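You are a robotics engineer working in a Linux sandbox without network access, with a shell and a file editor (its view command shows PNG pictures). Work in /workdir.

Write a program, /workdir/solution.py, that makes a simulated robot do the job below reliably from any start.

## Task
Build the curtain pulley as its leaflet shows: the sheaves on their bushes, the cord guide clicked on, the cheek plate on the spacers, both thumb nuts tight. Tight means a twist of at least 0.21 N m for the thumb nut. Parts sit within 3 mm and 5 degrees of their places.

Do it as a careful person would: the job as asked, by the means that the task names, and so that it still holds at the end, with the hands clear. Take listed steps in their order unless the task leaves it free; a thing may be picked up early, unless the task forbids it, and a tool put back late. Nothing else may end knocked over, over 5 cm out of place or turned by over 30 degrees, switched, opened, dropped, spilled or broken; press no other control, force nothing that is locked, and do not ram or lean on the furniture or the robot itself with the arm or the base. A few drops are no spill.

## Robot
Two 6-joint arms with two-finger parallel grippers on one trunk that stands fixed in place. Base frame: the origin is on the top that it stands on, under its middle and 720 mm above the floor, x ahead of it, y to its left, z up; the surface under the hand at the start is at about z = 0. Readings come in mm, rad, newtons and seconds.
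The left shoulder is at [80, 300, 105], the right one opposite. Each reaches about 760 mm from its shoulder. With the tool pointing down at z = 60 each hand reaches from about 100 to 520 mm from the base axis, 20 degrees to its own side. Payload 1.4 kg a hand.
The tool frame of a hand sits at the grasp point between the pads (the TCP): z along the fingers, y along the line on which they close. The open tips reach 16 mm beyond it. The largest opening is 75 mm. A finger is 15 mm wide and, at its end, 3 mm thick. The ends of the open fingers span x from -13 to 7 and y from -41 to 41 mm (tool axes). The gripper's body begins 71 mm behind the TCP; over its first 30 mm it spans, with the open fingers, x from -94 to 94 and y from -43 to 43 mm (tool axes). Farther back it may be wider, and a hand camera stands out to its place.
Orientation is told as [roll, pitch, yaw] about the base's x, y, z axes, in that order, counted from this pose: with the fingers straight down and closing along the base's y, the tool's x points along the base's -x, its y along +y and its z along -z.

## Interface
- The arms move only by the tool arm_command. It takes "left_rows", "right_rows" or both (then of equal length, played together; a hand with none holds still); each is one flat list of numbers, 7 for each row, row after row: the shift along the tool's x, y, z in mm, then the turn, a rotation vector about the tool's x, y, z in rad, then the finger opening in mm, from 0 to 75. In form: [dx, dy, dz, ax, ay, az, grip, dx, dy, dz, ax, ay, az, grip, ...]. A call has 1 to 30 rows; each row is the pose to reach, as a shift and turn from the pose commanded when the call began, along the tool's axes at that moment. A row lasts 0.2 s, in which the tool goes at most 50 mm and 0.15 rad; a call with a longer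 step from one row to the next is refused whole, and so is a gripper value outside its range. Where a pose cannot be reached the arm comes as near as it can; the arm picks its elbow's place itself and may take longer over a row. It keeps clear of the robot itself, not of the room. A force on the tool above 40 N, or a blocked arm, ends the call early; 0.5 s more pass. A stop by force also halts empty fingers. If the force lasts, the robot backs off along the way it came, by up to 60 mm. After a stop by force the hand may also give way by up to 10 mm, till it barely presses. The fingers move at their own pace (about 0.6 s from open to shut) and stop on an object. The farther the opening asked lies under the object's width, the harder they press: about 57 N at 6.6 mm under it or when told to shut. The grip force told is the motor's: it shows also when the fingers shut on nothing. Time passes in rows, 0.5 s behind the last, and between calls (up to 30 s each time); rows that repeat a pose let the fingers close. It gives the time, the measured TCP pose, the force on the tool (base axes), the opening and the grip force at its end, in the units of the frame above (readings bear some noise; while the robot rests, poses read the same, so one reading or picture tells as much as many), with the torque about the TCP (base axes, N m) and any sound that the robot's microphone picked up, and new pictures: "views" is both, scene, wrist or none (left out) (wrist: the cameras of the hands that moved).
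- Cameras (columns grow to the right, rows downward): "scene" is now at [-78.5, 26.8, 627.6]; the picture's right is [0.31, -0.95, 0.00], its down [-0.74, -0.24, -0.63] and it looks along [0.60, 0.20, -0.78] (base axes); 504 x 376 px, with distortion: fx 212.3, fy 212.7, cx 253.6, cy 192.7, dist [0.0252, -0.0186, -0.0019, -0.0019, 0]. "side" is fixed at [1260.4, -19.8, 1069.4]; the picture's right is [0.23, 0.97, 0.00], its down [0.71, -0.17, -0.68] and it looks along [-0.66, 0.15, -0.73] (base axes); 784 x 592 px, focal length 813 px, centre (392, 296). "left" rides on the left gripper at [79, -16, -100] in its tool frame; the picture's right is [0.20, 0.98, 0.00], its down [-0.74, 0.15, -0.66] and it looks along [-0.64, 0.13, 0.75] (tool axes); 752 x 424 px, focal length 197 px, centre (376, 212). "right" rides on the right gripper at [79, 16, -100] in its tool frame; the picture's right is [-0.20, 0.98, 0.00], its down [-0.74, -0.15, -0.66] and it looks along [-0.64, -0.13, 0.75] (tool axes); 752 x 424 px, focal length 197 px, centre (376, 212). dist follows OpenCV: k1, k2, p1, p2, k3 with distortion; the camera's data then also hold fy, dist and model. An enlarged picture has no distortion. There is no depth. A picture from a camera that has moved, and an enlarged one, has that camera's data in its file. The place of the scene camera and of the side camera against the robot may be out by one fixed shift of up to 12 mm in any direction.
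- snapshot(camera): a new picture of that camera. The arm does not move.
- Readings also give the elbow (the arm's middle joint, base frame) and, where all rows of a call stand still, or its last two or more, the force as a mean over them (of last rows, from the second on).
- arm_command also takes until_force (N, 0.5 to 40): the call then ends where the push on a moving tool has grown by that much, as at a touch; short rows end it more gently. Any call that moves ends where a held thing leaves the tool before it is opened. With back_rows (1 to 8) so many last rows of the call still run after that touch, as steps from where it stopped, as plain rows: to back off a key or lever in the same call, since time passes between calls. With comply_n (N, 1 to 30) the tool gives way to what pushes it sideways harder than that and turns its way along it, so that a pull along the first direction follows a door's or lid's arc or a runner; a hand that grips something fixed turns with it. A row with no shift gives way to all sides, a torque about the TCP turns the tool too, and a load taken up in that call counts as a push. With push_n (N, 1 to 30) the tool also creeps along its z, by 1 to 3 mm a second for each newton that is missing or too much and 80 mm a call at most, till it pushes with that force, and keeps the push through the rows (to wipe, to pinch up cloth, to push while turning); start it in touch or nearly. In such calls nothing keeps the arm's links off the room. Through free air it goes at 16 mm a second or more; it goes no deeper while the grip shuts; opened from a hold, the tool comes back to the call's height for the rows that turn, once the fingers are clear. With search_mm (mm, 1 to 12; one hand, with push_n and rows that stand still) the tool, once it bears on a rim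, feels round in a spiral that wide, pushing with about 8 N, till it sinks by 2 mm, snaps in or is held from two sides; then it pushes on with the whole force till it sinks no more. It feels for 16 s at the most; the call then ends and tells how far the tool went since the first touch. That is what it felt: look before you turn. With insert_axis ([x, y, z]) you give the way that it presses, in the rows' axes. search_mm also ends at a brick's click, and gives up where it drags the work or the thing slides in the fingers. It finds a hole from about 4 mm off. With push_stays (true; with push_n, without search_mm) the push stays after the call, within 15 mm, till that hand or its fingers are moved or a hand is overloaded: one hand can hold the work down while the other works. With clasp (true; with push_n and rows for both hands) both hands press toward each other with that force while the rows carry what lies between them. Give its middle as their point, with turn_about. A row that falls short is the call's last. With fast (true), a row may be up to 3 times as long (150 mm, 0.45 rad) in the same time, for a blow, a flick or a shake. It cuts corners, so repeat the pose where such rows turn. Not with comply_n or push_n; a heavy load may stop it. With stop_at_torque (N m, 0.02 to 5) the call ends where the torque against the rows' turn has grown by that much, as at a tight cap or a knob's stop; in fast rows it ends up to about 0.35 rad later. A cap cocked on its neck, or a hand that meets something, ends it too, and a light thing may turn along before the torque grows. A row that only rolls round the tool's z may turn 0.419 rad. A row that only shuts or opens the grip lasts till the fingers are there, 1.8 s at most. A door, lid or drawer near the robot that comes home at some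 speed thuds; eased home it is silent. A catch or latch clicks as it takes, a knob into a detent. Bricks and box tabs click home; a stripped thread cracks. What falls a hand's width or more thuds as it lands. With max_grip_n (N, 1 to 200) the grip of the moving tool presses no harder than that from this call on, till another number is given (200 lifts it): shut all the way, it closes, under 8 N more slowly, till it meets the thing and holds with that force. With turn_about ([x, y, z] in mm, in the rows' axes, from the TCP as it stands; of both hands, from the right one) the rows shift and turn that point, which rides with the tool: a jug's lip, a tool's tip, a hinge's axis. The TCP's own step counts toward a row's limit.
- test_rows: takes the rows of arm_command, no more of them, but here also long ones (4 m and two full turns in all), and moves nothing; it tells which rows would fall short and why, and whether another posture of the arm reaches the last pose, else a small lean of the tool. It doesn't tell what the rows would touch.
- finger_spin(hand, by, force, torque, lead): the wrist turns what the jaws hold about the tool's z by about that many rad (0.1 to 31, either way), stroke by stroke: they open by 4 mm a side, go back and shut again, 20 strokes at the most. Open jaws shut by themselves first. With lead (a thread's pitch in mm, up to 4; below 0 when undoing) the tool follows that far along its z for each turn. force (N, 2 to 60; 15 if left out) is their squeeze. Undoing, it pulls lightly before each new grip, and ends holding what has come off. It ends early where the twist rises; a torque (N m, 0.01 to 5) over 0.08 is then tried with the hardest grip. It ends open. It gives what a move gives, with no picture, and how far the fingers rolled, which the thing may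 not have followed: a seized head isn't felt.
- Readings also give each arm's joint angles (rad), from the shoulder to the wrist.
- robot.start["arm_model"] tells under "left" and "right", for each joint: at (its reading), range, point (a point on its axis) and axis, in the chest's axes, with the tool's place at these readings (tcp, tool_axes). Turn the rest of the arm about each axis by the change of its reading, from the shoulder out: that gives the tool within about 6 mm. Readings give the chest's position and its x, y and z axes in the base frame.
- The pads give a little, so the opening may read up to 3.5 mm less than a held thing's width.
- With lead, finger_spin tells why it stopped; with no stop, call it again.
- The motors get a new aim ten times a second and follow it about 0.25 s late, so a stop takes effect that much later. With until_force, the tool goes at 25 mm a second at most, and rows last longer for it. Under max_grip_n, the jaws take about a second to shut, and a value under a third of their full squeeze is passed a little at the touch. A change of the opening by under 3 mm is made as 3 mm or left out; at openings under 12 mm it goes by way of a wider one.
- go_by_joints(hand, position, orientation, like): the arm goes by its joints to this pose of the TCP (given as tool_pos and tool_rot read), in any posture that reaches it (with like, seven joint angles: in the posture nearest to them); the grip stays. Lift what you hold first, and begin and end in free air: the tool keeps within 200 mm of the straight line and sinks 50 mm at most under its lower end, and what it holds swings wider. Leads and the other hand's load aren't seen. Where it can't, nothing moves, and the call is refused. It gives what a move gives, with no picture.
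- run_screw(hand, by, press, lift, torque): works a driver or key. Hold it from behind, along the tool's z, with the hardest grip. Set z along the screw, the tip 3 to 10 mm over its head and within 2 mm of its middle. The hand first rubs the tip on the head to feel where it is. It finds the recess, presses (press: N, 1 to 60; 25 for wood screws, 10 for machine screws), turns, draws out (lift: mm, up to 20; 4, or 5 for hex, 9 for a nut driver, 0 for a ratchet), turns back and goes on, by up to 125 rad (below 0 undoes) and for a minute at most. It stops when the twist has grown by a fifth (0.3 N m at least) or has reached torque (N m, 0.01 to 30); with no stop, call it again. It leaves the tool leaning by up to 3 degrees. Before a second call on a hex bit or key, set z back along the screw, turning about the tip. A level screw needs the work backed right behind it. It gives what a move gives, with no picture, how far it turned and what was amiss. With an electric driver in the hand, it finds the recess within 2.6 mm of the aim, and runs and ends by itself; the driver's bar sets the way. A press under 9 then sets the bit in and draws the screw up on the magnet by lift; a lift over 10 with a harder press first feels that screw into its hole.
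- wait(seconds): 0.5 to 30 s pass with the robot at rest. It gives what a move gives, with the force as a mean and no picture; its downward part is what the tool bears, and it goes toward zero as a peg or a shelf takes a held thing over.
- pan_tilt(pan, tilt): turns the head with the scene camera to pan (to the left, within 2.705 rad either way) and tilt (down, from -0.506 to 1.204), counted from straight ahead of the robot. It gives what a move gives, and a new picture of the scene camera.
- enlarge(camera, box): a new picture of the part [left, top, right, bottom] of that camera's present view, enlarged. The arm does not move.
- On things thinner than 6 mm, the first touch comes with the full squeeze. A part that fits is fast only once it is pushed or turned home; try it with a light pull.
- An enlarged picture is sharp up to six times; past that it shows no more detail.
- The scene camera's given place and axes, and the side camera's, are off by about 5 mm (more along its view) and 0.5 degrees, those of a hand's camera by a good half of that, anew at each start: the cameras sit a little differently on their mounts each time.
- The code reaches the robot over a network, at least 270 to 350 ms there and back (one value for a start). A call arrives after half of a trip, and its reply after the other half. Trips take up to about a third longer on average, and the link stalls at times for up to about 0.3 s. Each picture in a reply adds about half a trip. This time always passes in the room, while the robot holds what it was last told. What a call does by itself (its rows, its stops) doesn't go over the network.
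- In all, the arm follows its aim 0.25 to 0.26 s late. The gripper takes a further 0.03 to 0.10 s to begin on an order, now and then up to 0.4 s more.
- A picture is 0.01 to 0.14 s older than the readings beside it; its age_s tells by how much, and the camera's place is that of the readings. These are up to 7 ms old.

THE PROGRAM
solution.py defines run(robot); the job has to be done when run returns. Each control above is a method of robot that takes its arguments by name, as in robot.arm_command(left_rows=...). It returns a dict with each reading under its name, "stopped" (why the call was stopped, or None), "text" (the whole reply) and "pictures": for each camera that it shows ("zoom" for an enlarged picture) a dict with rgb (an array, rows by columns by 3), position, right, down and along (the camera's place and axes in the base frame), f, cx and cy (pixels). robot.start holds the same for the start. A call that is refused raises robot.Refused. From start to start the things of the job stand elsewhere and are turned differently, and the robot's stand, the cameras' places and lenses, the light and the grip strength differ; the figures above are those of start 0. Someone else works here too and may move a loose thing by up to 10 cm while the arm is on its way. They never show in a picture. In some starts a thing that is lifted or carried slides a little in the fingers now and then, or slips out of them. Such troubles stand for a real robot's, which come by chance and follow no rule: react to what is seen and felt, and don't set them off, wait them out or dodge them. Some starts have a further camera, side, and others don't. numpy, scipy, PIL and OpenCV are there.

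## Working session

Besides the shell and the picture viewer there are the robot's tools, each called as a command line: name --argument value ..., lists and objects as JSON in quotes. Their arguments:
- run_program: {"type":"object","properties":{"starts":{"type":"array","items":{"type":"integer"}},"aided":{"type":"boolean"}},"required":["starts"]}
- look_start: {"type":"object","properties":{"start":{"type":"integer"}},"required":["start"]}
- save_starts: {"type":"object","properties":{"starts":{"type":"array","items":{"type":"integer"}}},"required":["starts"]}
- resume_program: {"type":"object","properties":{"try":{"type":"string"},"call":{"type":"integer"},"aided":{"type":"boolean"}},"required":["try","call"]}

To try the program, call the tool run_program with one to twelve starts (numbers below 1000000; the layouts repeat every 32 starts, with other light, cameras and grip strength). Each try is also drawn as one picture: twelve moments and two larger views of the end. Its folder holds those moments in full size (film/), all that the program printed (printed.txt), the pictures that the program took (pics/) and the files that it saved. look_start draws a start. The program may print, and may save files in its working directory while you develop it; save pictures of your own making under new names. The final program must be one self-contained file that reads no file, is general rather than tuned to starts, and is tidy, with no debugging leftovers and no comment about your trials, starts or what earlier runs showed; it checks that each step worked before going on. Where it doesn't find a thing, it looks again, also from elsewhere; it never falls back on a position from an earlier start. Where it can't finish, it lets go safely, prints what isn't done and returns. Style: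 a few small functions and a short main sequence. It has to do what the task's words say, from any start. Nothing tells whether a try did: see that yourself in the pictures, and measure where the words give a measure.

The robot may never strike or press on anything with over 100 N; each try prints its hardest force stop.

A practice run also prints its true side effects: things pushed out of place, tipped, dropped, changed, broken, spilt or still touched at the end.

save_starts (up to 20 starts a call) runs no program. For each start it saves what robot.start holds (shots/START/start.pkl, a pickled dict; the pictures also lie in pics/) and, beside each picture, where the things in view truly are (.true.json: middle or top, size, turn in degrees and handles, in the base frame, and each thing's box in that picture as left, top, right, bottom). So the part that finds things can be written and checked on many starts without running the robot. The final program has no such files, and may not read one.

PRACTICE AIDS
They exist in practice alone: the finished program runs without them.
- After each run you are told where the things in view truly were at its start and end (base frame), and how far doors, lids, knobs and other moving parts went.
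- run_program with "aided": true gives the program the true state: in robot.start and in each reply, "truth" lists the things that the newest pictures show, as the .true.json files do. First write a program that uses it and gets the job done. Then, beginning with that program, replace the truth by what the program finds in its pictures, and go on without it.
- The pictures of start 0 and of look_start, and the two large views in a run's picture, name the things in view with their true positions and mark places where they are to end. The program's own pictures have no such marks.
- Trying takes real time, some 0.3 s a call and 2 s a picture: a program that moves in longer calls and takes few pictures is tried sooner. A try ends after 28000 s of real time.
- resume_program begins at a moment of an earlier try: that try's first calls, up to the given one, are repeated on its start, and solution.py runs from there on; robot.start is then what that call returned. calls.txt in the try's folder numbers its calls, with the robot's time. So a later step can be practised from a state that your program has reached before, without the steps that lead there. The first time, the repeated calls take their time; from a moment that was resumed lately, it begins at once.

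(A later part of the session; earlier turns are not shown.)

```bash
cd /workdir && cat src/x_log.py src/x_main2.py src/x_osc.py; cat dev/ed.py dev/ts.sh
```

```text
# ---- development only ----
import pickle, time, os, sys, traceback
np.set_printoptions(precision=2, suppress=True, linewidth=220)
LOG, FITS, SHOT = [], [], [0]
NAMES = {id(k.shape): k.name for k in (BUSH, RED, SPACER, GUIDE, PLATE, NUT)}; NAMES[id(FRAME)] = 'frame'; NAMES[id(LEAFLET)] = 'leaflet'
TRUE = {'bronze bush':BUSH,'red sheave wheel':RED,'white sheave wheel':WHITE,'spacer sleeve':SPACER,'cord guide':GUIDE,'cheek plate':PLATE,'thumb nut':NUT}
CLOCK = [0]
_print = print
def print(*a): _print(*a, flush=True); say('!!', *a)
TRACE = open('trace.txt', 'w')
def say(*a): _print('%6.1f' % CLOCK[0], *a, flush=True, file=TRACE)
def vec(D): return np.r_[D[:3, 3], np.degrees(turn_of(D))]
def shot(view, shape, T, others, score, tag):
    im = view.rgb[:, :, ::-1].copy(); _, px, _ = view.outline(shape, T, others)
    if im.shape[1] < 376: k = 2; im = cv2.resize(im, None, fx=2, fy=2, interpolation=cv2.INTER_CUBIC)
    else: k = 1
    for u in (px + .5) * k - .5: cv2.circle(im, (int(round(u[0] * 4)), int(round(u[1] * 4))), 2, (0, 255, 0), -1, cv2.LINE_8, 2)
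    SHOT[0] += 1; cv2.imwrite('f%03d_%s_%02.0f.jpg' % (SHOT[0], tag.replace(' ', ''), score * 100), im, [1, 88]); return SHOT[0]
DEPTH = [0]
def logged(name):
    f = globals()[name]
    def g(views, shape, T, *a, **k):
        DEPTH[0] += 1
        try: r = f(views, shape, T, *a, **k)
        finally: DEPTH[0] -= 1
        if DEPTH[0] == 0:
            V = views if isinstance(views, list) else [views]; T0 = T[0] if isinstance(T, list) else T
            others = k.get('others', a[1] if name == 'refine' and len(a) > 1 else a[2] if name == 'best_fit' and len(a) > 2 else ())
            if name == 'polish': others = a[1]
            tag = NAMES.get(id(shape), 'hand')
            if name != 'polish' and tag not in ('hand', 'frame'): return r
            n = [shot(v, shape, r[0], others, r[1], tag) for v in V[:1]]
            say('   fit', tag, n, '%.2f' % r[1], vec(inv(T0) @ r[0]))
        return r
    globals()[name] = g
logged('refine'); logged('best_fit'); logged('polish')
def quiet(name):
    f = globals()[name]
    def g(*a, **k):
        DEPTH[0] += 1
        try: return f(*a, **k)
        finally: DEPTH[0] -= 1
    globals()[name] = g
def traced(name):
    f = globals()[name]
    def g(*a, **k):
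        say(name, *[x.name if isinstance(x, (Arm, Kind)) else x.kind.name if isinstance(x, Thing) else (x.kind.name, x.place) if isinstance(x, Seat) else round(x, 2) if isinstance(x, (int, float)) else '' for x in a]); t = time.process_time()
        r = f(*a, **k)
        if isinstance(r, (float, bool, np.bool_)) or time.process_time() - t > 8: say(' ', name, '->', r if isinstance(r, (float, bool, np.bool_)) else '', 'cpu %.0f' % (time.process_time() - t))
        return r
    globals()[name] = g
_move, _follow, _grip = Arm.move, Arm.follow, Arm.grip
def move(self, T, within=None, **k):
    r = _move(self, T, within, **k); D = self.tool()
    say('   move', T[:3, 3].round(1), 'off', (D[:3, 3] - T[:3, 3]).round(1), np.degrees(turn_of(D[:3, :3] @ T[:3, :3].T)).round(1), 'F', self.value('contact_force'), 'gap', self.value('finger_gap')); return r
def follow(self, *a, **k):
    r = _follow(self, *a, **k); CLOCK[0] = self.reply['clock']
    if r: say('   STOPPED', r[:70])
    LOG.append((self.side, joints(self.side, self.aim), self.angles(), self.value('contact_force'), self.value('ft_torque')))
    if 'push_n' in k: say('   PUSH', self.tool()[:3, 3], self.value('contact_force'), self.reply['text'].split('clock')[0][:400])
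    for line in self.reply['text'].split('\n'):
        if any(w in line for w in ('sound', 'heard', 'short')): say('   TEXT', line[:200])
    return r
def grip(self, gap):
    r = _grip(self, gap)
    if gap < 1: say('   grip', r, self.value('gripper_force'))
    return r
_push = Arm.push
def push(self, *P, **k):
    r = _push(self, *P, **k); D = self.tool(); T = P[-1]
    say('   push', T[:3, 3].round(1), 'off', (D[:3, 3] - T[:3, 3]).round(1), np.degrees(turn_of(D[:3, :3] @ T[:3, :3].T)).round(1), 'F', np.max(k.get('force', 0)), self.value('contact_force'), 'T', self.value('ft_torque')); return r
Arm.move, Arm.follow, Arm.grip, Arm.push = move, follow, grip, push
def true_bench(bench, truth):
    bench.loose = []
    for t in truth:
        T = yawed(np.radians(t['yaw']), np.array(t['centre']) * (1, 1, 0))
        if t['name'] in TRUE:
            k = TRUE[t['name']]; bench.loose.append(Thing(k, k.rests[int(t['tilt'] > 45)], T @ k.rests[int(t['tilt'] > 45)].T, t['foot_top_z'][0]))
        elif t['name'] == 'pulley frame': bench.frame = T @ pose((0, 1, 0))
        elif t['name'] == 'batten rest': bench.fixtures[REST] = T
        elif 'curtain' in t['name']: bench.fixtures[LEAFLET] = T @ pose((0, -96.5, 0))
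import io, base64, zlib
class Counted:
    def __init__(s, robot, n=0): s._r, s.n, s.start, s.Refused = robot, n, robot.start, robot.Refused
    def __getattr__(s, name):
        f = getattr(s._r, name)
        def g(*a, **k):
            r = f(*a, **k); s.n += 1
            if 'clock' in r: CLOCK[0] = r['clock']
            return r
        return g
STATIC = dict(FRAME=FRAME, LEAFLET=LEAFLET, REST=REST, MAST=MAST, BEHIND=BEHIND, **{k.name: k for k in TRUE.values()}, **{'s' + k.name: k.shape for k in TRUE.values()}, **{'seat%d' % i: s for i, s in enumerate(STEPS)}, **{'r%d' % i + k.name: r for k in TRUE.values() for i, r in enumerate(k.rests)})
class Pk(pickle.Pickler):
    def persistent_id(s, o):
        if isinstance(o, Counted): return 'robot'
        if isinstance(o, View): return None
        for n, v in STATIC.items():
            if v is o: return n
def state_of(o): return {k: v for k, v in o.__dict__.items()}
def checkpoint(bench, tag):
    arms = [dict(a.__dict__, heard='', lens=dict(f=a.lens.f, centre=a.lens.centre, size=a.lens.size), reply={k: v for k, v in a.reply.items() if k not in ('pictures', 'truth', 'arm_model')}) for a in bench.arms]
    d = dict({k: v for k, v in bench.__dict__.items() if k not in ('arms', 'loose')}, arms=arms, loose=[t.__dict__ for t in bench.loose], n=bench.robot.n)
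    b = io.BytesIO(); Pk(b).dump(d); open('ck_%03d_%s.txt' % (bench.robot.n, tag.replace(' ', '')), 'wb').write(base64.b64encode(zlib.compress(b.getvalue())))
    say('CHECKPOINT', bench.robot.n, tag)
def restore(robot, text):
    class Un(pickle.Unpickler):
        def persistent_load(s, n): return robot if n == 'robot' else STATIC[n]
    def make(c, d): o = c.__new__(c); o.__dict__.update(d); return o
    d = Un(io.BytesIO(zlib.decompress(base64.b64decode(text)))).load(); robot.n = d.pop('n')
    d['arms'] = [make(Arm, dict(a, lens=make(View, a['lens']))) for a in d['arms']]; d['loose'] = [Thing(t['kind'], t['rest'], t['stance'] @ t['rest'].T, t['stance'][2, 3]) for t in d['loose']]
    for a in d['arms']: a.aim = a.reading(); a.__dict__.setdefault('troubles', [])
    d.setdefault('made_way', False)
    return make(Bench, d)
def tell(arm, *names):
    t = arm.robot.snapshot(camera=arm.name).get('truth', [])
    for x in t:
        if any(n in x['name'] for n in names): say('   TRUTH', x['name'], x['centre'], 'yaw', x['yaw'], 'tilt', x['tilt'], x['foot_top_z'], {k: v for k, v in x.items() if k not in ('name', 'centre', 'yaw', 'tilt', 'foot_top_z', 'box', 'size')})
def outside(robot, place, radius, tag, camera='side'):
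    if camera not in robot.start['pictures'] and camera != 'scene': camera = 'scene'
    v = View(robot.snapshot(camera=camera)['pictures'][camera]); c = v.project(np.array(place, float)); h = max(radius * v.f / norm(place - v.camera[:3, 3]), v.size[1] / 12)
    p = robot.enlarge(camera=camera, box=[int(a) for a in (c[0] - h * 1.33, c[1] - h, c[0] + h * 1.33, c[1] + h)])['pictures']['zoom']
    SHOT[0] += 1; cv2.imwrite('f%03d_out_%s.jpg' % (SHOT[0], tag), p['rgb'][:, :, ::-1])

_sight, _see_seated = sight, see_seated
def sight(bench, arm, seat):
    G, h = _sight(bench, arm, seat); D = inv(G) @ arm.tool() @ arm.load[1]
    say('  sight', D[:3, 3].round(1), 'tilt', np.degrees(turn_of(D)).round(1)); return G, h
def see_seated(bench, arm, seat):
    P, T = _see_seated(bench, arm, seat)
    if T is None: say('  seated NONE'); return P, T
    D = inv(P) @ T; say('  seated', D[:3, 3].round(1), 'tilt', np.degrees(D[:2, 2]).round(1)); return P, T
LIMIT=99
for n in ('find_frame','find_leaflet','find_parts','place_leaflet'): quiet(n)
for n in ('tune','pick','enter','work_down','tighten','set_down','explore','survey','put_aside','come_over','turn_over','make_way'): traced(n)
_take_in,_do_step,_run,_tune,_twist,_pick=take_in,do_step,run,tune,twist,pick
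def take_in(bench,view,others,*a):
    _take_in(bench,view,others,*a); SHOT[0]+=1; im=view.rgb[:,:,::-1].copy()
    pickle.dump((cv2.imencode('.png',view.rgb)[1],view.f,view.centre,view.camera),open('view%03d.pkl'%SHOT[0],'wb'))
    for sh,T in bench.obstacles():
        for u in view.outline(sh,T)[1]: cv2.circle(im,(int(u[0]),int(u[1])),1,(0,255,0),-1)
    cv2.imwrite('f%03d_survey.jpg'%SHOT[0],im)
    say('found',[(t.kind.name.split()[-1][:3],[r is t.rest for r in t.kind.rests].index(True),*map(int,t.middle)) for t in bench.loose],'frame',bench.frame[:2,3],'leaflet',apply(bench.fixtures[LEAFLET],(0,96.5,0))[:2],'%.1f'%np.degrees(heading(bench.fixtures[LEAFLET])),'MISSING',[k.name for k in bench.missing()])
def tune(bench,arm): _tune(bench,arm); say('errors',arm.errors*np.repeat([100,100,1,100,1,100],3), vec(inv(arm.told_mount)@arm.mount))
def twist(*a):
    r=_twist(*a); say('  twisted',r[0],'%.2f'%r[1]); return r
def pick(bench,c): say('plan %s %.0f t%.0f'%(c.arm.name[0],c.cost,np.degrees(np.arccos(-c.start[2,2])))); return _pick(bench,c)
def do_step(bench,seat):
    if seat in bench.seated: return
    if len(bench.seated)>=LIMIT: raise Failure("limit")
    if bench.frame is not None: checkpoint(bench,seat.kind.name)
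    _do_step(bench,seat)
def run(robot):
    global Bench
    robot=Counted(robot)
    if CK:
        def far(ck):
            b=restore(robot,ck); s=robot.start
            if 'clock' in s: return min(abs(a.reply['clock']-s['clock']) for a in b.arms)
            return min(norm((a.reading()@a.told_mount)[:3,3]-s['pictures']['zoom']['position']) for a in b.arms)
        say('restored',[round(far(c),1) for c in CK]); b=restore(robot,min(CK,key=far)); Bench=lambda r:b
    try: _run(robot)
    except Exception: print(traceback.format_exc()[-1500:])
    say('END',robot.n)

LIMIT=99
def run(robot):
    robot=Counted(robot); bench=restore(robot,CK[0]); arm=bench.arms[1]
    t=[t for t in bench.loose if t.kind is SPACER][0]
    carry,rest=plan_fetch(swung(bench,-1),[t],STEPS[5])
    foot=pose((37,310,0)); T0=foot@yawed(0.5,EZ*30)@inv(foot)@carry.start
    bench.park(arm); arm.grip(36); bench.travel(arm,backed(T0,70))
    cmd=[None]; raw=robot._r.arm_command
    class P:
        Refused=robot.Refused
        def arm_command(s,left_rows,**k):
            r=raw(left_rows=left_rows,**k); arm.reply=r
            if r['stopped']: cmd[0]=arm.reading()
            elif cmd[0] is not None: cmd[0]=cmd[0]@pose(left_rows[-7:-4],turn(left_rows[-4:-1]))
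            return r
    arm.robot=P()
    for k in range(6):
        st=arm.follow([arm.solve(backed(T0,70-12*(k%2==0)))],until_force=.5)
        if st: break
    say('reset',st)
    def go(T,still=0,gain=1,**k):
        arm.follow([arm.solve(blend(arm.tool(),T,gain))]*(1+still),**k); return (arm.tool()[:3,3]-T[:3,3])
    def series(tag,**k):
        for rep in range(4):
            o=[go(backed(T0,22),**dict(k,gain=1)) for _ in range(2)]
            o+=[go(backed(T0,8),**dict(k,gain=1)),go(T0,**dict(k,gain=1))]+[go(T0,**k) for _ in range(4)]
            for _ in range(2): arm.grip(36); o.append(arm.tool()[:3,3]-T0[:3,3])
            o=np.array(o); say(tag,'z',o[:,2].round(0),'x',o[3:,0].round(0),'q2 %.2f'%arm.angles()[2])
    series('plain'); series('still',still=5); series('half',gain=.5); series('both',gain=.5,still=5,pace=.1)
    def steps(n):
        for rep in range(4):
            go(backed(T0,22)); go(backed(T0,22)); o=[]
            for h in np.linspace(22,0,n)[1:]: o.append(go(backed(T0,h),gain=.7))
            o+=[go(T0,gain=.5) for _ in range(3)]; say('steps',np.array(o)[:,2].round(0))
    steps(8)
def sub(f,a,b,n=1):
    s=open(f).read(); assert s.count(a)>=1,(f,a); assert n!=1 or s.count(a)==1,(f,a,s.count(a)); open(f,'w').write(s.replace(a,b))
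def cut(f,a,b,new):
    s=open(f).read(); i=s.index(a); j=s.index(b,i) if b else len(s); open(f,'w').write(s[:i]+new+s[j:])
A,B,C,D,E,F,G,H,I,W,X,M=['/workdir/src/'+n+'.py' for n in 'a_base b_kin c_vision d_things e_find f_arm g_plan h_work i_hands w_main x_log x_main2'.split()]
#!/usr/bin/env python3
# very compact trace: dev/ts.sh RUNDIR...   (one line per step)
import sys,re,glob
def nums(l): return [float(x) for x in re.findall(r'-?\d+\.?\d*',l)]
for d in sys.argv[1:] or [sorted(glob.glob('/workdir/runs/*/'))[-1]]:
    out=d.rstrip('/').split('/')[-1]+':'; low=[]
    for l in open(d+'/trace.txt'):
        w=l.split(); 
        if len(w)<2: continue
        k=w[1]; r=l.split(None,2)[2].strip() if len(w)>2 else ''
        if k=='CHECKPOINT': out+=' |%s%s'%(w[2],w[3][:3] if w[3] not in('cord','cheek','thumb') else w[4][:3])
        elif k=='plan': out+=' %s%s%s'%(w[2],w[3],w[4] if w[4]!='t0' else '')
        elif k=='sight': out+=' %.0f'%nums(r)[2]
        elif k=='seated': out+=' S%s'%('NONE' if 'NONE' in r else '%.1f'%nums(r)[2])
        elif k=='twisted': out+='' if float(w[3])<.16 else '(T%s)'%w[3]
        elif k=='work_down': out+=' W' if '->' not in l else ''
        elif k in('set_down','put_aside','come_over','survey') and '->' not in l: out+=' <%s>'%k
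        elif k=='found': out+=' MISS'+l.split('MISSING')[1].strip() if '[]' not in l else ''
        elif k=='!!': out+=' !!'+r[:110]
        elif k=='STOPPED' and 'changed by as' not in l: out+=' STOP('+r[-45:]+')'
        elif k=='TEXT': out+=' {'+r[:30]+'}'
        elif k=='END': out+=' END'+r
        elif k=='fit' and nums(r.split(']')[1])[0]<.68 and '|' in out: out+=' ?%s%s:%.2f'%(w[2][:3],re.findall(r'\d+',r)[0],nums(r.split(']')[1])[0])
    print(out)
```

```bash
cd /workdir && cp -r src src_059 && ls -d runs/05[5-9]* && grep -v "fit \|move" runs/059*/trace.txt | cut -c1-220 | tail -30; cat src/c_vision.py src/d_things.py
```

```text
runs/055_start259
runs/056_start73
runs/057_start73
runs/058_start73
runs/059_start73
 627.8    STOPPED stopped in row 1 (left hand): the force on the tool changed by as much
 627.8 reset stopped in row 1 (left hand): the force on the tool changed by as much as was asked; the commanded pose now lies on the row's line, as far along as the tool got
 638.7 plain z [ -3.   1.  -3.  -4.  17.  -3. -11.   3.   6.   6.] x [ 0.  4. -2. -4.  1.  2.  2.] q2 0.50
 649.5 plain z [ 10. -18.   8.  -8.  11.  -5.  15. -11. -13. -13.] x [-2.  2.  0.  3. -2. -3. -3.] q2 0.53
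 660.5 plain z [ 24. -23.   6. -11.   5.   4.  -7.  -6.   0.   0.] x [-3.  1.  1. -3. -0. -0.  0.] q2 0.49
 671.2 plain z [ 12. -10.   6. -10.   4.   4. -14.  22.  18.  18.] x [-1.  2.  1. -2.  4.  2.  2.] q2 0.56
 689.7 still z [  0.  -5.  -0. -20.  29. -17.  18. -23. -23. -23.] x [-3.  1. -2.  2. -1. -1. -1.] q2 0.41
 708.5 still z [ 17.  -8.   7. -21.  24.  -5.  -4.   5.   5.   5.] x [-2.  1.  1.  1. -2. -2. -2.] q2 0.58
 727.0 still z [  6. -10.   7. -14.   4.   0.   1.   1.   1.   1.] x [-3.  1. -0.  1.  0.  0.  0.] q2 0.51
 745.5 still z [  8.  -2.  -4. -18.  11.   4.  -8.  14.  14.  14.] x [-2.  0.  1. -1.  3.  3.  3.] q2 0.53
 756.1 half z [  4. -14.  -3.  19.   5.  -4.  -2.  -4.  -5.  -5.] x [ 4. -0.  0.  1. -1. -1. -1.] q2 0.52
 766.8 half z [ 17. -17.   3.  -7.   3.   3.   6.  -2.  -0.  -1.] x [ 0.  1.  0.  2. -1. -0. -0.] q2 0.50
 777.3 half z [  9. -15.   2.   8.  -9.  11.  -0.   0.   2.   2.] x [ 1. -1.  2. -1.  1.  1.  1.] q2 0.49
 787.9 half z [  3. -19.  12.  -3.  -1.   1.  -2. -12.  -5.  -5.] x [-0. -0.  0. -1. -2. -1. -1.] q2 0.46
 809.6 both z [ -4.  10.   8. -15.   2.   5.  -4.  -6.  -6.  -6.] x [-1.  2.  2. -1. -1. -1. -1.] q2 0.48
 831.3 both z [-6.  5.  8. -4. -5. 13. -4. -1. -1. -1.] x [ 1.  1.  1. -1.  1.  1.  1.] q2 0.49
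 852.8 both z [-11.   5.   8.   0.  -1.  -2.  -1.  -4.  -4.  -4.] x [-0. -0. -0.  1. -0. -0. -0.] q2 0.51
 874.2 both z [-4.  2. 10. -3. -4. -6. -0.  0.  0.  0.] x [ 1.  1. -1.  0.  0.  0.  0.] q2 0.49
 886.8 steps [ 5.  9.  3.  2.  1.  3.  1.  3. -8. -0.]
 899.4 steps [ 4.  4.  3.  1.  1.  2. -3. -1. -1. -3.]
 911.8 steps [ 1. 10.  5.  3.  2. -3. -8. -6.  6.  5.]
 924.1 steps [ 8. 10. -2.  3.  2. -1. -2. -0.  1. -4.]


class Shape:
    """A rigid thing: turned bodies along its z, boxes, drawn lines such as rims, and rods and hulls without edges."""

    def __init__(self, turned=(), boxes=(), lines=(), rods=(), hulls=(), step=1.5):
        self.rods, self.sides, lines = list(rods), [], list(lines)
        hulls = list(hulls) + [corners(*box) for box in boxes]
        self.hulls = [np.unique(ConvexHull(hull).equations.round(6), axis=0) for hull in hulls]
        for (x, y), profile in turned:
            lines += [circle((x, y, z), r) for r, z in profile]
            for (r0, z0), (r1, z1) in zip(profile, profile[1:]):
                if z1 > z0:
                    self.rods.append((x, y, min(r0, r1), z0, z1))
                if z1 > z0 and r0 == r1:
                    self.sides += [(x, y, z, r0) for z in np.arange(z0 + step / 2, z1, step)]
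        for (x0, y0, z0), (x1, y1, z1) in boxes:
            ring = [(x0, y0), (x1, y0), (x1, y1), (x0, y1), (x0, y0)]
            lines += [[(x, y, z) for x, y in ring] for z in (z0, z1)]
            lines += [[(x, y, z0), (x, y, z1)] for x, y in ring[:4]]
        points, ways = [], []
        for line in lines:
            for a, b in zip(np.array(line, float), np.array(line, float)[1:]):
                n = int(norm(b - a) / (2 * step)) + 1
                points += [a + (b - a) * (k + 0.5) / n for k in range(n)]
                ways += [unit(b - a)] * n
        self.points, self.ways, self.sides = np.reshape(points, (-1, 3)), np.reshape(ways, (-1, 3)), np.reshape(self.sides, (-1, 4))
        self.radius = max(norm(p) for p in itertools.chain(points, *hulls, [(x, y, z) for x, y, _, _, z in self.rods]))

    def joined(self, other, place):
        """This shape with another one that is set at a place on it."""
        both, (x, y, z) = copy.copy(self), place
        both.points, both.ways = np.vstack([self.points, other.points + place]), np.vstack([self.ways, other.ways])
        both.sides = np.vstack([self.sides, other.sides + (x, y, z, 0)])
        both.rods = self.rods + [np.add(rod, (x, y, 0, z, z)) for rod in other.rods]
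        both.hulls = self.hulls + [faces @ inv(pose(place)) for faces in other.hulls]
        return both

    def edges(self, eye):
        """Points and directions of all edges, with the limbs of the round bodies as seen from eye."""
        toward = eye[:2] - self.sides[:, :2]
        angle, spread = np.arctan2(toward[:, 1], toward[:, 0]), np.arccos(np.minimum(self.sides[:, 3] / norm(toward), 1))
        limbs = [self.sides[:, :3] + self.sides[:, 3:] * np.c_[np.cos(a), np.sin(a), 0 * a]
                 for a in (angle + spread, angle - spread)]
        return np.vstack([self.points] + limbs), np.vstack([self.ways, np.tile(EZ, (2 * len(angle), 1))])

    def hides(self, points, eye, grow=-0.12):
        """Which points lie behind or within this shape, seen from eye."""
        ray = eye - points
        ray[np.abs(ray) < 1e-6] = 1e-6
        hidden = np.zeros(len(points), bool)
        for faces in self.hulls:
            rate = ray @ faces[:, :3].T + 1e-9
            cut = (grow - points @ faces[:, :3].T - faces[:, 3]) / rate
            hidden |= np.where(rate < 0, cut, 0).max(1, initial=0) < np.where(rate > 0, cut, 1).min(1, initial=1)
        flat = (ray[:, :2] ** 2).sum(1)
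        for x, y, r, z0, z1 in self.rods:
            a, b = (z0 - grow - points[:, 2]) / ray[:, 2], (z1 + grow - points[:, 2]) / ray[:, 2]
            first, last = np.maximum(np.minimum(a, b), 0), np.minimum(np.maximum(a, b), 1)
            off = points[:, :2] - (x, y)
            nearest = np.clip(-(off * ray[:, :2]).sum(1) / flat, first, last)
            hidden |= (first < last) & (norm(off + nearest[:, None] * ray[:, :2]) < r + grow)
        return hidden

    def distance(self, points):
        """How far each point lies outside this shape, at least."""
        x, y, r, z0, z1 = np.reshape(self.rods, (-1, 5, 1)).transpose(1, 0, 2)
        rods = np.maximum(np.hypot(points[:, 0] - x, points[:, 1] - y) - r, np.maximum(z0 - points[:, 2], points[:, 2] - z1))
        return np.vstack([rods] + [(points @ faces[:, :3].T + faces[:, 3]).max(1) for faces in self.hulls]).min(0)


def corners(low, high):
    return list(itertools.product(*zip(low, high)))


def circle(centre, radius, u=EX, v=EY):
    n = int(np.clip(radius * 4, 24, 80))
    angle = np.linspace(0, 2 * np.pi, n + 1)[:, None]
    return np.array(centre) + (u * np.cos(angle) + v * np.sin(angle)) * radius / np.cos(np.pi / n)


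class View:
    """A picture without distortion and the pose of its camera."""

    def __init__(self, picture, camera=None):
        self.rgb, self.f, self.centre = picture["rgb"], picture["f"], np.array([picture["cx"], picture["cy"]]) - 0.5
        self.told = pose(picture["position"], np.c_[picture["right"], picture["down"], picture["along"]])
        self.camera = self.told if camera is None else camera
        self.image = cv2.GaussianBlur(np.sqrt(self.rgb.astype(np.float32) + 8) * 22, (0, 0), 0.7)
        self.size = np.array(self.rgb.shape[1::-1])

    def around(self, place, radius):
        """The part of the picture that shows a ball around a place."""
        middle, half = self.project(place), radius * self.f / max(apply(inv(self.camera), place)[2], 20) * 1.3 + 12
        low = np.clip(middle - half, 0, self.size - 24).astype(int)
        high = np.clip(middle + half, low + 24, self.size).astype(int)
        part = copy.copy(self)
        part.rgb, part.image = self.rgb[low[1]:high[1], low[0]:high[0]], self.image[low[1]:high[1], low[0]:high[0]]
        part.centre, part.size = self.centre - low, high - low
        return part

    def project(self, points):
        p = apply(inv(self.camera), points)
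        return p[..., :2] / np.maximum(p[..., 2:], 1e-3) * self.f + self.centre

    def ray(self, pixels):
        p = (np.asarray(pixels, float) - self.centre) / self.f
        return np.concatenate([p, np.ones_like(p[..., :1])], -1) @ self.camera[:3, :3].T

    def on_level(self, pixels, z):
        ray = self.ray(pixels)
        return self.camera[:3, 3] + ray * (z - self.camera[2, 3]) / ray[..., 2:]

    def within(self, pixels, border=2):
        return np.all((pixels > border) & (pixels < self.size - 1 - border), -1)

    def sample(self, pixels, image=None):
        p = np.asarray(pixels, np.float32).reshape(len(pixels), -1, 2)
        values = cv2.remap(self.image if image is None else image, p, None, cv2.INTER_LINEAR, None, cv2.BORDER_REPLICATE)
        return values.reshape(np.shape(pixels)[:-1] + (-1,))

    def outline(self, shape, T, others=()):
        """The edge points of a shape at T that this view shows: their places, pixels and normals in the picture."""
        eye = self.camera[:3, 3]
        points, ways = shape.edges(apply(inv(T), eye))
        seen = ~shape.hides(points, apply(inv(T), eye))
        points, ways = apply(T, points[seen]), ways[seen] @ T[:3, :3].T
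        seen = self.within(self.project(points))
        for other, U in others:
            seen &= ~other.hides(apply(inv(U), points), apply(inv(U), eye), 0.3)
        pixels = self.project(points[seen])
        way = unit(self.project(points[seen] + 0.1 * ways[seen]) - pixels)
        return points[seen], pixels, np.c_[-way[:, 1], way[:, 0]]

    def edge_offsets(self, pixels, normals, reach):
        """How far along each normal the likeliest edge lies, and how clear it is from 0 to 1."""
        step = max(0.5, reach / 16)
        offsets = np.arange(-reach - 2 * step, reach + 2.1 * step, step)
        line = pixels[:, None] + offsets[:, None] * normals[:, None]
        way = np.c_[normals[:, 1], -normals[:, 0]][:, None]
        profile = sum(self.sample(line + s * way) for s in (-1.5, 0, 1.5)) / 3
        slope = norm(profile[:, 2:] - profile[:, :-2]) / (2 * step) / np.sqrt(3)
        before, here, after = slope[:, :-2], slope[:, 1:-1], slope[:, 2:]
        clear = here / (here + 6) * (here >= before) * (here > after)
        k = np.argmax(clear * np.exp(-0.7 * (offsets[2:-2] / reach) ** 2), 1)
        before, here, after, clear = (a[np.arange(len(k)), k] for a in (before, here, after, clear))
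        between = 0.5 * (before - after) / np.minimum(before - 2 * here + after, -1e-6)
        return offsets[2:-2][k] + np.clip(between, -1, 1) * step, clear


def refine(views, shape, T, spread, others=(), reach=4.0, axes=np.eye(3)):
    """Fit a shape to the edges in the views. Returns its pose and the share of its outline that lies on edges.

    spread: how far the pose may lie from T, as three shifts and three turns in the given axes.
    """
    prior, scaled = T, np.kron(np.eye(2), T[:3, :3].T @ axes) / spread
    stiff = scaled @ scaled.T
    for shrink in (1, 1, 0.6, 0.35, 0.2, 0.1, 0, 0):
        rows, gaps, weights, widths = [], [], [], []
        for view in views:
            points, pixels, normals = view.outline(shape, T, others)
            if len(points) < 8:
                continue
            scale = view.f / norm(points - view.camera[:3, 3]).mean()
            width = max(2.0, reach * shrink * scale)
            gap, clear = view.edge_offsets(pixels, normals, width)
            slope = np.stack([((view.project(points + 0.01 * axis) - pixels) * normals).sum(1) * 100
                              for axis in T[:3, :3].T], 1)
            rows.append(np.c_[slope, np.cross(apply(inv(T), points), slope)])
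            gaps.append(gap)
            weights.append(clear)
            widths.append(np.full(len(gap), width))
        if not rows:
            return T, 0.0
        J, gap, clear, width = (np.concatenate(a) for a in (rows, gaps, weights, widths))
        back = inv(T) @ prior
        change = np.zeros(6)
        for narrow in (0.6, 0.4, 0.3, 0.3):
            weight = clear ** 2 / (1 + ((gap - J @ change) / (narrow * width)) ** 2) ** 2 / (0.5 * width) ** 2
            pull = J.T @ (gap * weight) + stiff @ np.r_[back[:3, 3], turn_of(back)]
            change = np.linalg.solve(J.T @ (J * weight[:, None]) + stiff, pull)
        T = T @ pose(change[:3], turn(change[3:]))
    return T, float(np.mean((np.abs(gap - J @ change) < 1.2) * np.minimum(clear * 2, 1)))


def edge_maps(view, shrink):
    """How clear an edge is at each place of the shrunken picture, for each of twelve directions of its normal."""
    small = cv2.GaussianBlur(cv2.resize(view.image, None, fx=1 / shrink, fy=1 / shrink, interpolation=cv2.INTER_AREA), (0, 0), 0.6)
    gx, gy = cv2.Sobel(small, -1, 1, 0) / 8, cv2.Sobel(small, -1, 0, 1) / 8
    xx, yy, xy = (gx * gx).mean(2), (gy * gy).mean(2), (gx * gy).mean(2)
    strength, angle = np.sqrt(xx + yy), 0.5 * np.arctan2(2 * xy, xx - yy)
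    maps = []
    for k in range(12):
        clear = strength / (strength + 8) * np.cos(angle - k * np.pi / 12) ** 8
        maps.append(cv2.GaussianBlur(clear - cv2.blur(clear, (7, 7)) * 0.7, (0, 0), 0.7).astype(np.float32))
    return maps


def seek(view, shape, guesses, radius, others=(), level=False, keep=3):
    """The poses, best first, at which a shape's outline matches the picture within radius of the guesses.

    The shape is shifted across the line of sight, or with level, at its height.
    """
    eye, start = view.camera[:3, 3], guesses[0][:3, 3]
    scale = view.f / max(apply(inv(view.camera), start)[2], 20)
    extent = np.ptp(shape.points, axis=0).max()
    shrink = max(1.0, scale * max(0.6, extent / 150))
    maps, reach = edge_maps(view, shrink), int(radius * scale / shrink) + 1
    maps = [np.pad(m, reach + 1) for m in maps]
    falloff = 1 - 0.25 * (np.mgrid[-reach:reach + 1, -reach:reach + 1] ** 2).sum(0) / reach ** 2
    found = []
    for T in guesses:
        _, pixels, normals = view.outline(shape, T, others)
        if len(pixels) < 12:
            continue
        every = len(pixels) // 250 + 1
        cells = np.rint((pixels[::every] + 0.5) / shrink - 0.5).astype(int) + 1
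        kinds = np.rint(np.arctan2(normals[::every, 1], normals[::every, 0]) * 12 / np.pi).astype(int) % 12
        score = sum(maps[k][v:v + 2 * reach + 1, u:u + 2 * reach + 1] for k, (u, v) in zip(kinds, cells))
        score = score * falloff / len(cells)
        for _ in range(keep):
            v, u = np.unravel_index(np.argmax(score), score.shape)
            middle = apply(T, shape.points.mean(0))
            pixel = view.project(middle) + (np.array([u, v]) - reach) * shrink
            place = view.on_level(pixel, middle[2]) if level else eye + unit(view.ray(pixel)) * norm(middle - eye)
            found.append((score[v, u], shifted(T, place - middle)))
            score[max(v - 3, 0):v + 4, max(u - 3, 0):u + 4] = -1
    return [T for _, T in sorted(found, key=lambda f: -f[0])[:keep]]


def star(z):
    angle = np.linspace(0, 2 * np.pi, 73)
    radius = 13.87 + 1.71 * np.cos(6 * angle)
    return np.c_[radius * np.cos(angle), radius * np.sin(angle), np.full(73, z)]


def resting(height, *ways, about=EY):
    """The ways in which a part may rest, each given by its tilt in degrees, its middle's height, its width and tips."""
    return [Rest(pose((0, 0, z), turn(about * np.radians(tilt))) @ pose((0, 0, -height / 2)), width, tips)
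            for tilt, z, width, tips in ways]


# width: what the fingers meet; tips: how far over the ground the fingertips hold it.
Rest = collections.namedtuple("Rest", "T width tips")
# period: the turn about its z after which a part looks the same, 0 if round; rests: the upright one first.
Kind = collections.namedtuple("Kind", "name shape colour size period rests")
# place: where the part's underside ends up on the frame; entry: the height at which it meets its pins.
Seat = collections.namedtuple("Seat", "kind place entry")

STUDS, AXLES, PEGS, DECK, BATTENS = 92.0, 41.0, (42.0, -53.0), 8.0, 16.0
THREAD, PITCH, TIGHT = 8.5, 1.25, 0.4  # mm of thread under a nut that is dropped on, mm a turn, and N m to turn it to
FRAME = Shape(
    [((s * x, y), [(r, DECK), (r, top - bevel), (r - 1, top)]) for s in (-1, 1)
     for x, y, r, top, bevel in ((STUDS, 0, 4, 58, 2), (AXLES, 0, 5, 40, 1), (*PEGS, 3, 22, 1))],
    [((-109.7, -67.8, 2), (109.7, 66, 7.8)), ((-109.7, 60.1, 7.8), (109.7, 66, 41.6))])
LEAN = pose(axes=turn(EX * np.radians(62)))
LEAFLET = Shape(
    lines=[apply(LEAN, [(u, v, 0) for u, v in outline + outline[:1]]) for outline in (
        [(-210, 3), (210, 3), (210, 300), (-210, 300)], [(45, 13), (157, 13), (157, 83), (45, 83)],
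        [(-124, 91), (-44, 66), (-44, 50), (-68, 14), (-159, 43), (-130, 70)])],
    hulls=[[(x, y, z) for x in (-210, 210) for y, z in ((0, 0), (141, 265), (146, 265), (5, 0))],
           [(x, y, z) for x in (-140, 140) for y, z in ((5, 0), (112, 200), (193, 0))],
           corners((-210, 5, 0), (210, 193, 3))], step=3)
BEHIND = Shape(hulls=[corners((-600, 280, 0), (600, 900, 270))])  # out of sight behind the leaflet: to be kept out of
REST = Shape(boxes=[((x, -27.5, 0), (x + 17.5, 27.5, BATTENS)) for x in (-77.5, 60)])
MAST = Shape(rods=[(0, 0, 45, 0, 110), (0, 0, 22, 110, 250)])
SHEAVE = Shape([((0, 0), [(28.5, 0.55), (28.5, 3.45)]), ((0, 0), [(28.5, 14.5), (28.5, 17.4), (27.9, 18)])],
               lines=[circle((0, 0, 18), 10.35)], rods=[(0, 0, 22, 1, 17)], step=0.8)
BUSH = Kind("bush", Shape([((0, 0), [(13, 0.5), (13, 2.5), (12.5, 3)]), ((0, 0), [(9, 3), (9, 23.4), (8.4, 24)])],
                          lines=[circle((0, 0, z), r) for r, z in ((5.5, 0.5), (5.5, 23.4), (6.1, 24))], step=0.6),
            "bronze", (26, 18, 24), 0, resting(24, (0, 12, 18, 8), (101, 11, 18, 3), (180, 12, 26, 12)))
RED = Kind("red sheave", SHEAVE, "red", (57, 57, 18), 0, resting(18, (0, 9, 57, 0.5)))
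WHITE = RED._replace(name="white sheave", colour="pale")
SPACER = Kind("spacer", Shape([((0, 0), [(8.45, 0), (9, 0.6), (9, 23.4), (8.45, 24)])],
                              lines=[circle((0, 0, z), 5.05) for z in (0, 24)], step=0.6),
              "grey", (18, 18, 24), 0, resting(24, (0, 12, 18, 7), (90, 9, 18, 3)))
GUIDE = Kind("cord guide", Shape(
    boxes=[((-52, -8.9, 0.1), (52, 8.9, 21.9))],
    lines=[circle((x, y, 11), 4.1, EX, EZ) for x in (-13, 13) for y in (-8.9, 8.9)]
    + [circle((x, 0, z), 3.6) for x in (-PEGS[0], PEGS[0]) for z in (0.1, 21.9)], step=0.8),
    "blue", (104, 18, 22), np.pi, resting(22, (0, 11, 18, 10), (90, 9, 22, 9), about=EX))
PLATE = Kind("cheek plate", Shape(
    boxes=[((-110, -18.9, 0), (110, 18.9, 6))],
    lines=[circle((s * x, 0, z), r) for s in (-1, 1) for x, r in ((AXLES, 6), (STUDS, 4.95)) for z in (0, 6)]),
    "pale", (220, 38, 6), np.pi, resting(6, (0, 3, 38, -4)))
NUT = Kind("thumb nut", Shape([((0, 0), [(8.5, 0.2), (8.5, 6)])], lines=[star(6.4), star(17.6)]
                              + [circle((0, 0, z), 4.7) for z in (0.2, 17.6)], rods=[(0, 0, 13.2, 6.4, 17.6)], step=0.6),
           "yellow", (31, 28, 18), np.pi / 3, resting(18, (0, 9, 30, 4), (90, 14.5, 30, 5), (180, 9, 30, 2)))
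STEPS = ([Seat(BUSH, (x, 0, DECK), 40) for x in (-AXLES, AXLES)]
         + [Seat(kind, (x, 0, 11), 32) for kind, x in ((RED, -AXLES), (WHITE, AXLES))]
         + [Seat(SPACER, (x, 0, DECK), 58) for x in (-STUDS, STUDS)]
         + [Seat(GUIDE, (0, PEGS[1], DECK), 22), Seat(PLATE, (0, 0, 32), 58)]
         + [Seat(NUT, (x, 0, 38), 58) for x in (-STUDS, STUDS)])


class Failure(Exception):
    """A step did not work out."""


class Thing:
    """A loose part in one of its rests, at the place and heading of a pose. Its stance is the ground under it."""

    def __init__(self, kind, rest, T, ground=0):
        self.kind, self.rest, self.upright = kind, rest, abs(rest.T[2, 2]) > 0.99
        angle = np.subtract(*(np.arctan2(U[1, 0 if self.upright else 2], U[0, 0 if self.upright else 2]) for U in (T, rest.T)))
        self.stance = yawed(angle, (*middle_of(kind, T)[:2], ground))
        self.T = self.stance @ rest.T
        self.middle = middle_of(kind, self.T)


def middle_of(kind, T):
    return apply(T, EZ * kind.size[2] / 2)


def is_bar(kind):
    return kind.period == np.pi


def variants(kind, T):
    """The poses that may pass for T at a glance: a nut with its lobes turned, or the plate slid on by a hole."""
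    if kind is PLATE:
        return [T @ pose(EX * x) for x in (0, 2 * AXLES, -2 * AXLES, STUDS - AXLES, AXLES - STUDS)]
    return [T @ yawed(a) for a in np.linspace(0, kind.period, 8, endpoint=False)] if kind is NUT else [T]
```

```bash
cd /workdir && cat src/e_find.py; ls runs/054_start*/ -d; ls runs/054_start127/ck* runs/054_start131/ck* runs/054_start259/ck* runs/054_start73/ck*
```

```text
FLAT, LOOSE, UPRIGHT = [15, 15, 15, 0.01, 0.01, 0.1], [30, 30, 30, 0.1, 0.1, 0.1], [30, 30, 3, 0.005, 0.005, 0.1]


def stitch(tiles):
    """One picture from enlarged parts of the same view."""
    f = np.mean([t["f"] for t in tiles])
    corners = np.array([(np.array([(0, 0), t["rgb"].shape[1::-1]]) - (t["cx"], t["cy"])) * f / t["f"] for t in tiles])
    low = corners[:, 0].min(0)
    size = tuple((corners[:, 1].max(0) - low).astype(int))
    total, weights = np.zeros(size[::-1] + (3,), np.float32), np.full(size[::-1], 1e-3, np.float32)
    for tile, (corner, _) in zip(tiles, corners):
        k = f / tile["f"]
        move = np.c_[np.eye(2) * k, corner - low + (k - 1) / 2]
        ramps = [np.minimum(np.arange(n), np.arange(n)[::-1]) for n in tile["rgb"].shape[:2]]
        weight = cv2.warpAffine(np.minimum.outer(*ramps).astype(np.float32), move, size)
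        total += cv2.warpAffine(tile["rgb"], move, size, flags=cv2.INTER_CUBIC) * weight[..., None]
        weights += weight
    return dict(tiles[0], rgb=(total / weights[..., None] + 0.5).astype(np.uint8), f=f, cx=-low[0], cy=-low[1])


def colour_masks(view):
    """Where the picture has each of the parts' colours, judged against the wood of the top."""
    logs = np.log(cv2.GaussianBlur(view.rgb, (0, 0), 0.8).astype(np.float32) + 10)
    tones = np.dstack([logs[..., 0] - logs[..., 1], logs[..., 2] - logs[..., 1], logs.mean(2)])
    some = tones[::5, ::5].reshape(-1, 3)
    warmth = some[:, 0] - some[:, 1]
    wood = np.median(some[warmth > 0.6 * np.percentile(warmth, 90)], 0)
    red, blue, light = np.moveaxis(tones - wood, 2, 0)
    plain = (blue > 0.14) & (blue < 0.45) & (red < -0.06)
    return {"red": (red > 0.35) & (blue > -0.05), "blue": (blue > 0.5) & (red < -0.25),
            "yellow": (blue < -0.2) & (red < 0.15), "bronze": (blue < -0.22) & (red > 0.02),
            "grey": plain, "pale": plain & (light > -0.05), "dark": plain & (light < -0.05)}


def blobs(view, mask, height, width, count, others=()):
    """The places at a height where a patch of that width stands out from its surroundings in a mask."""
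    step = max(1.5, width / 10)
    grid = np.stack(np.meshgrid(np.arange(-120, 880, step), np.arange(-720, 720, step), [height]), -1)[:, :, 0]
    pixels = view.project(grid)
    plan = view.sample(pixels, mask.astype(np.float32))[..., 0] * view.within(pixels)
    score = cv2.GaussianBlur(plan, (0, 0), 0.35 * width / step) - cv2.GaussianBlur(plan, (0, 0), 0.9 * width / step)
    span = int(width / step) | 1
    peaks = (score == cv2.dilate(score, np.ones((span, span)))) & (score > 0.03)
    places = grid[peaks][np.argsort(-score[peaks])]
    for other, U in others:
        places = places[~other.hides(apply(inv(U), places), apply(inv(U), view.camera[:3, 3]), 2)]
    return places[:count]


def best_fit(view, shape, guesses, radius, spread=FLAT, others=(), level=True, reach=2.5, keep=3, axes=np.eye(3)):
    """The pose near the guesses at which a shape fits best, and its score."""
    middle = apply(guesses[0], shape.points.mean(0))
    part = view.around(middle, radius + norm(shape.points - shape.points.mean(0)).max())
    fits = [refine([part], shape, T, spread, others, reach, axes) for T in seek(part, shape, guesses, radius, others, level, keep)]
    return max(fits, key=lambda fit: fit[1], default=(guesses[0], 0.0))


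def polish(view, shape, poses, spread, others, axes=np.eye(3)):
    """The best of close fits from nearer and farther than some poses, as edges side by side may pass for one another."""
    rays = [(T, unit(apply(T, shape.points.mean(0)) - view.camera[:3, 3])) for T in poses]
    fits = [refine([view], shape, shifted(T, ray * s), spread, others, 1, axes) for T, ray in rays for s in (0, -2, 2, -4, 4)]
    return max(fits, key=lambda fit: fit[1])


def find_frame(view, shape, last):
    """The pose of the frame, whose shape includes what is on it: near where it last was, or else at a dark patch."""
    for place in [last[:3, 3] for _ in range(last is not None)] + list(blobs(view, colour_masks(view)["dark"], DECK, 130, 4)):
        guesses = [yawed(a, place * (1, 1, 0)) for a in np.radians(np.arange(0, 360, 4))]
        T, score = best_fit(view, shape, guesses, 50 if last is None else 110, reach=4)
        if score > 0.55:
            return T
    return None


def find_leaflet(view, others):
    """The leaflet's pose, or None: where its face best covers what is pale and the most of its edges fit."""
    eye, pale = view.camera[:3, 3], colour_masks(view)["pale"].astype(np.float32) - 0.4
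    grid = np.mgrid[0:view.size[1]:4, 0:view.size[0]:4][::-1].transpose(1, 2, 0)
    shown = shows(view, eye + 1500 * unit(view.ray(grid.reshape(-1, 2))), others).reshape(grid.shape[:2])
    pale *= cv2.resize(shown.astype(np.float32), tuple(view.size))
    sheet = np.array([(u, v, 0) for u in np.linspace(-231, 231, 12) for v in np.linspace(-15, 315, 12)])
    inside = (np.abs(sheet[:, 0]) < 210) & (np.abs(sheet[:, 1] - 150) < 150)
    weights = np.where(inside, 1 / inside.sum(), -0.7 / (~inside).sum())
    places, covers = np.array([(x, y, 0) for x in range(250, 800, 15) for y in range(-400, 400, 15)]), []
    for face in (yawed(a) @ LEAN for a in np.radians(np.arange(-200, 21, 5))):
        facing = places[(eye - places) @ face[:3, 2] > 100]
        scores = view.sample(view.project(apply(face, sheet) + facing[:, None]), pale)[..., 0] @ weights if len(facing) else []
        covers += [(scores[k], yawed(heading(face), facing[k])) for k in np.argsort(scores)[-12:]]
    fits = []
    for _, T in sorted(covers, key=lambda option: -option[0])[:300]:
        T, score = refine([view], LEAFLET, T, UPRIGHT, others, 25)
        fits.append((len(view.outline(LEAFLET, T, others)[0]) * (score - 0.72), T))
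    evidence, T = max(fits, key=lambda fit: fit[0])
    return levelled(T) if evidence > 15 else None


def coloured(view, mask, shape, T):
    """The share of a shape's picture that a mask covers."""
    area = np.zeros(view.size[::-1], np.uint8)
    cv2.fillConvexPoly(area, cv2.convexHull(view.project(apply(T, shape.points)).astype(np.int32)), 1)
    return mask[area > 0].sum() / max(area.sum(), 1)


def has_bore(view, thing):
    """Whether the end of a spacer that faces the camera is a bright ring round a dark hole."""
    z = 24.0 * (apply(inv(thing.T), view.camera[:3, 3])[2] > 12)
    hole, ring = (view.sample(view.project(apply(thing.T, circle((0, 0, z), r)))).mean(1) for r in (2, 7))
    return np.percentile(ring, 15) > 1.2 * np.median(hole)


def fit_thing(view, kind, rest, place, others):
    """The part in one rest that best fits near a place on the ground, and its score."""
    period = kind.period if abs(rest.T[2, 2]) > 0.99 or is_bar(kind) else 2 * np.pi
    guesses = [yawed(a, place) @ rest.T for a in np.arange(0, period + 0.01, min(0.2, 10 / kind.size[0]))]
    spread, ground = [8, 8, 0.1, 0.003, 0.003, 0.2 if period else 0.001], place[2]
    T, score = best_fit(view, kind.shape, guesses, 0.5 * kind.size[0] + 10, spread, others)
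    if kind is PLATE:
        flat = pose(view.on_level(view.project(T[:3, 3]), 0), T[:3, :3])
        (T, score), (flat, other) = (best_fit(view, kind.shape, variants(kind, G), 15, spread, others, keep=5) for G in (T, flat))
        battens = refine([view], REST, levelled(T), [3, 2, 0.1, 0.003, 0.003, 0.01], others + [(kind.shape, T)], 2)[1]
        if other > score + battens - 0.5:
            T, score, ground = flat, other, 0
    shown = len(view.outline(kind.shape, T, others)[0]) / max(len(view.outline(kind.shape, T)[0]), 40)
    thing = Thing(kind, rest, T, ground)
    if kind is SPACER:
        score += 0.1 if has_bore(view, thing) else -0.1
    return thing, score * min(shown / 0.6, 1) + 0.12 * (kind.shape is SHEAVE)


def find_parts(view, masks, kind, frame, others):
    """The parts of a kind that a view shows, each with a score."""
    found, mask = [], masks[kind.colour]
    for place in blobs(view, mask, min(kind.size[1:]), kind.size[1], 16 if kind.colour in ("grey", "pale") else 6, others):
        if any(norm(thing.middle[:2] - place[:2]) < kind.size[0] / 2 and score > 0.9 for thing, score in found):
            continue
        on_deck = FRAME.distance(apply(inv(frame), [(*place[:2], 5)]))[0] < 0
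        best, place[2] = (None, 0.7), BATTENS if kind is PLATE else DECK * on_deck
        for rest in kind.rests:
            if best[1] < 0.9:
                thing, score = fit_thing(view, kind, rest, place, others)
                if score > best[1] + 0.03 and coloured(view, mask, kind.shape, thing.T) > 0.15:
                    best = (thing, score)
        found += [best] if best[0] else []
    return found


def panorama(robot, camera, lens, places, times):
    """An enlarged view, tile by tile, of the part of a camera's picture that shows some places."""
    pixels = np.clip(lens.project(places), 0, lens.size - 1)
    tile, low = (lens.size / times).astype(int), pixels.min(0).astype(int)
    cells = np.unique((pixels - low) // (tile - 3), axis=0)
    boxes = [[int(a) for a in (*corner, *(corner + tile))] for corner in np.minimum(low + cells * (tile - 3), lens.size - tile)]
    return View(stitch([robot.enlarge(camera=camera, box=box)["pictures"]["zoom"] for box in boxes]), lens.camera)


def shows(view, places, others):
    """Which places a view shows."""
    shown = view.within(view.project(places), 12)
    for shape, T in others:
        shown &= ~shape.hides(apply(inv(T), places), apply(inv(T), view.camera[:3, 3]), 10)
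    return shown
runs/054_start105/
runs/054_start127/
runs/054_start131/
runs/054_start137/
runs/054_start169/
runs/054_start259/
runs/054_start64/
runs/054_start73/
runs/054_start86/
runs/054_start99/
runs/054_start127/ck_103_bush.txt
runs/054_start127/ck_142_redsheave.txt
runs/054_start127/ck_222_whitesheave.txt
runs/054_start127/ck_276_spacer.txt
runs/054_start127/ck_317_spacer.txt
runs/054_start127/ck_352_cordguide.txt
runs/054_start127/ck_532_cheekplate.txt
runs/054_start127/ck_569_thumbnut.txt
runs/054_start127/ck_732_thumbnut.txt
runs/054_start131/ck_105_bush.txt
runs/054_start131/ck_169_redsheave.txt
runs/054_start131/ck_232_whitesheave.txt
runs/054_start131/ck_314_spacer.txt
runs/054_start131/ck_374_spacer.txt
runs/054_start131/ck_465_cordguide.txt
runs/054_start131/ck_547_cheekplate.txt
runs/054_start259/ck_140_bush.txt
runs/054_start73/ck_137_bush.txt
runs/054_start73/ck_193_redsheave.txt
runs/054_start73/ck_252_whitesheave.txt
runs/054_start73/ck_310_spacer.txt
runs/054_start73/ck_350_spacer.txt
```

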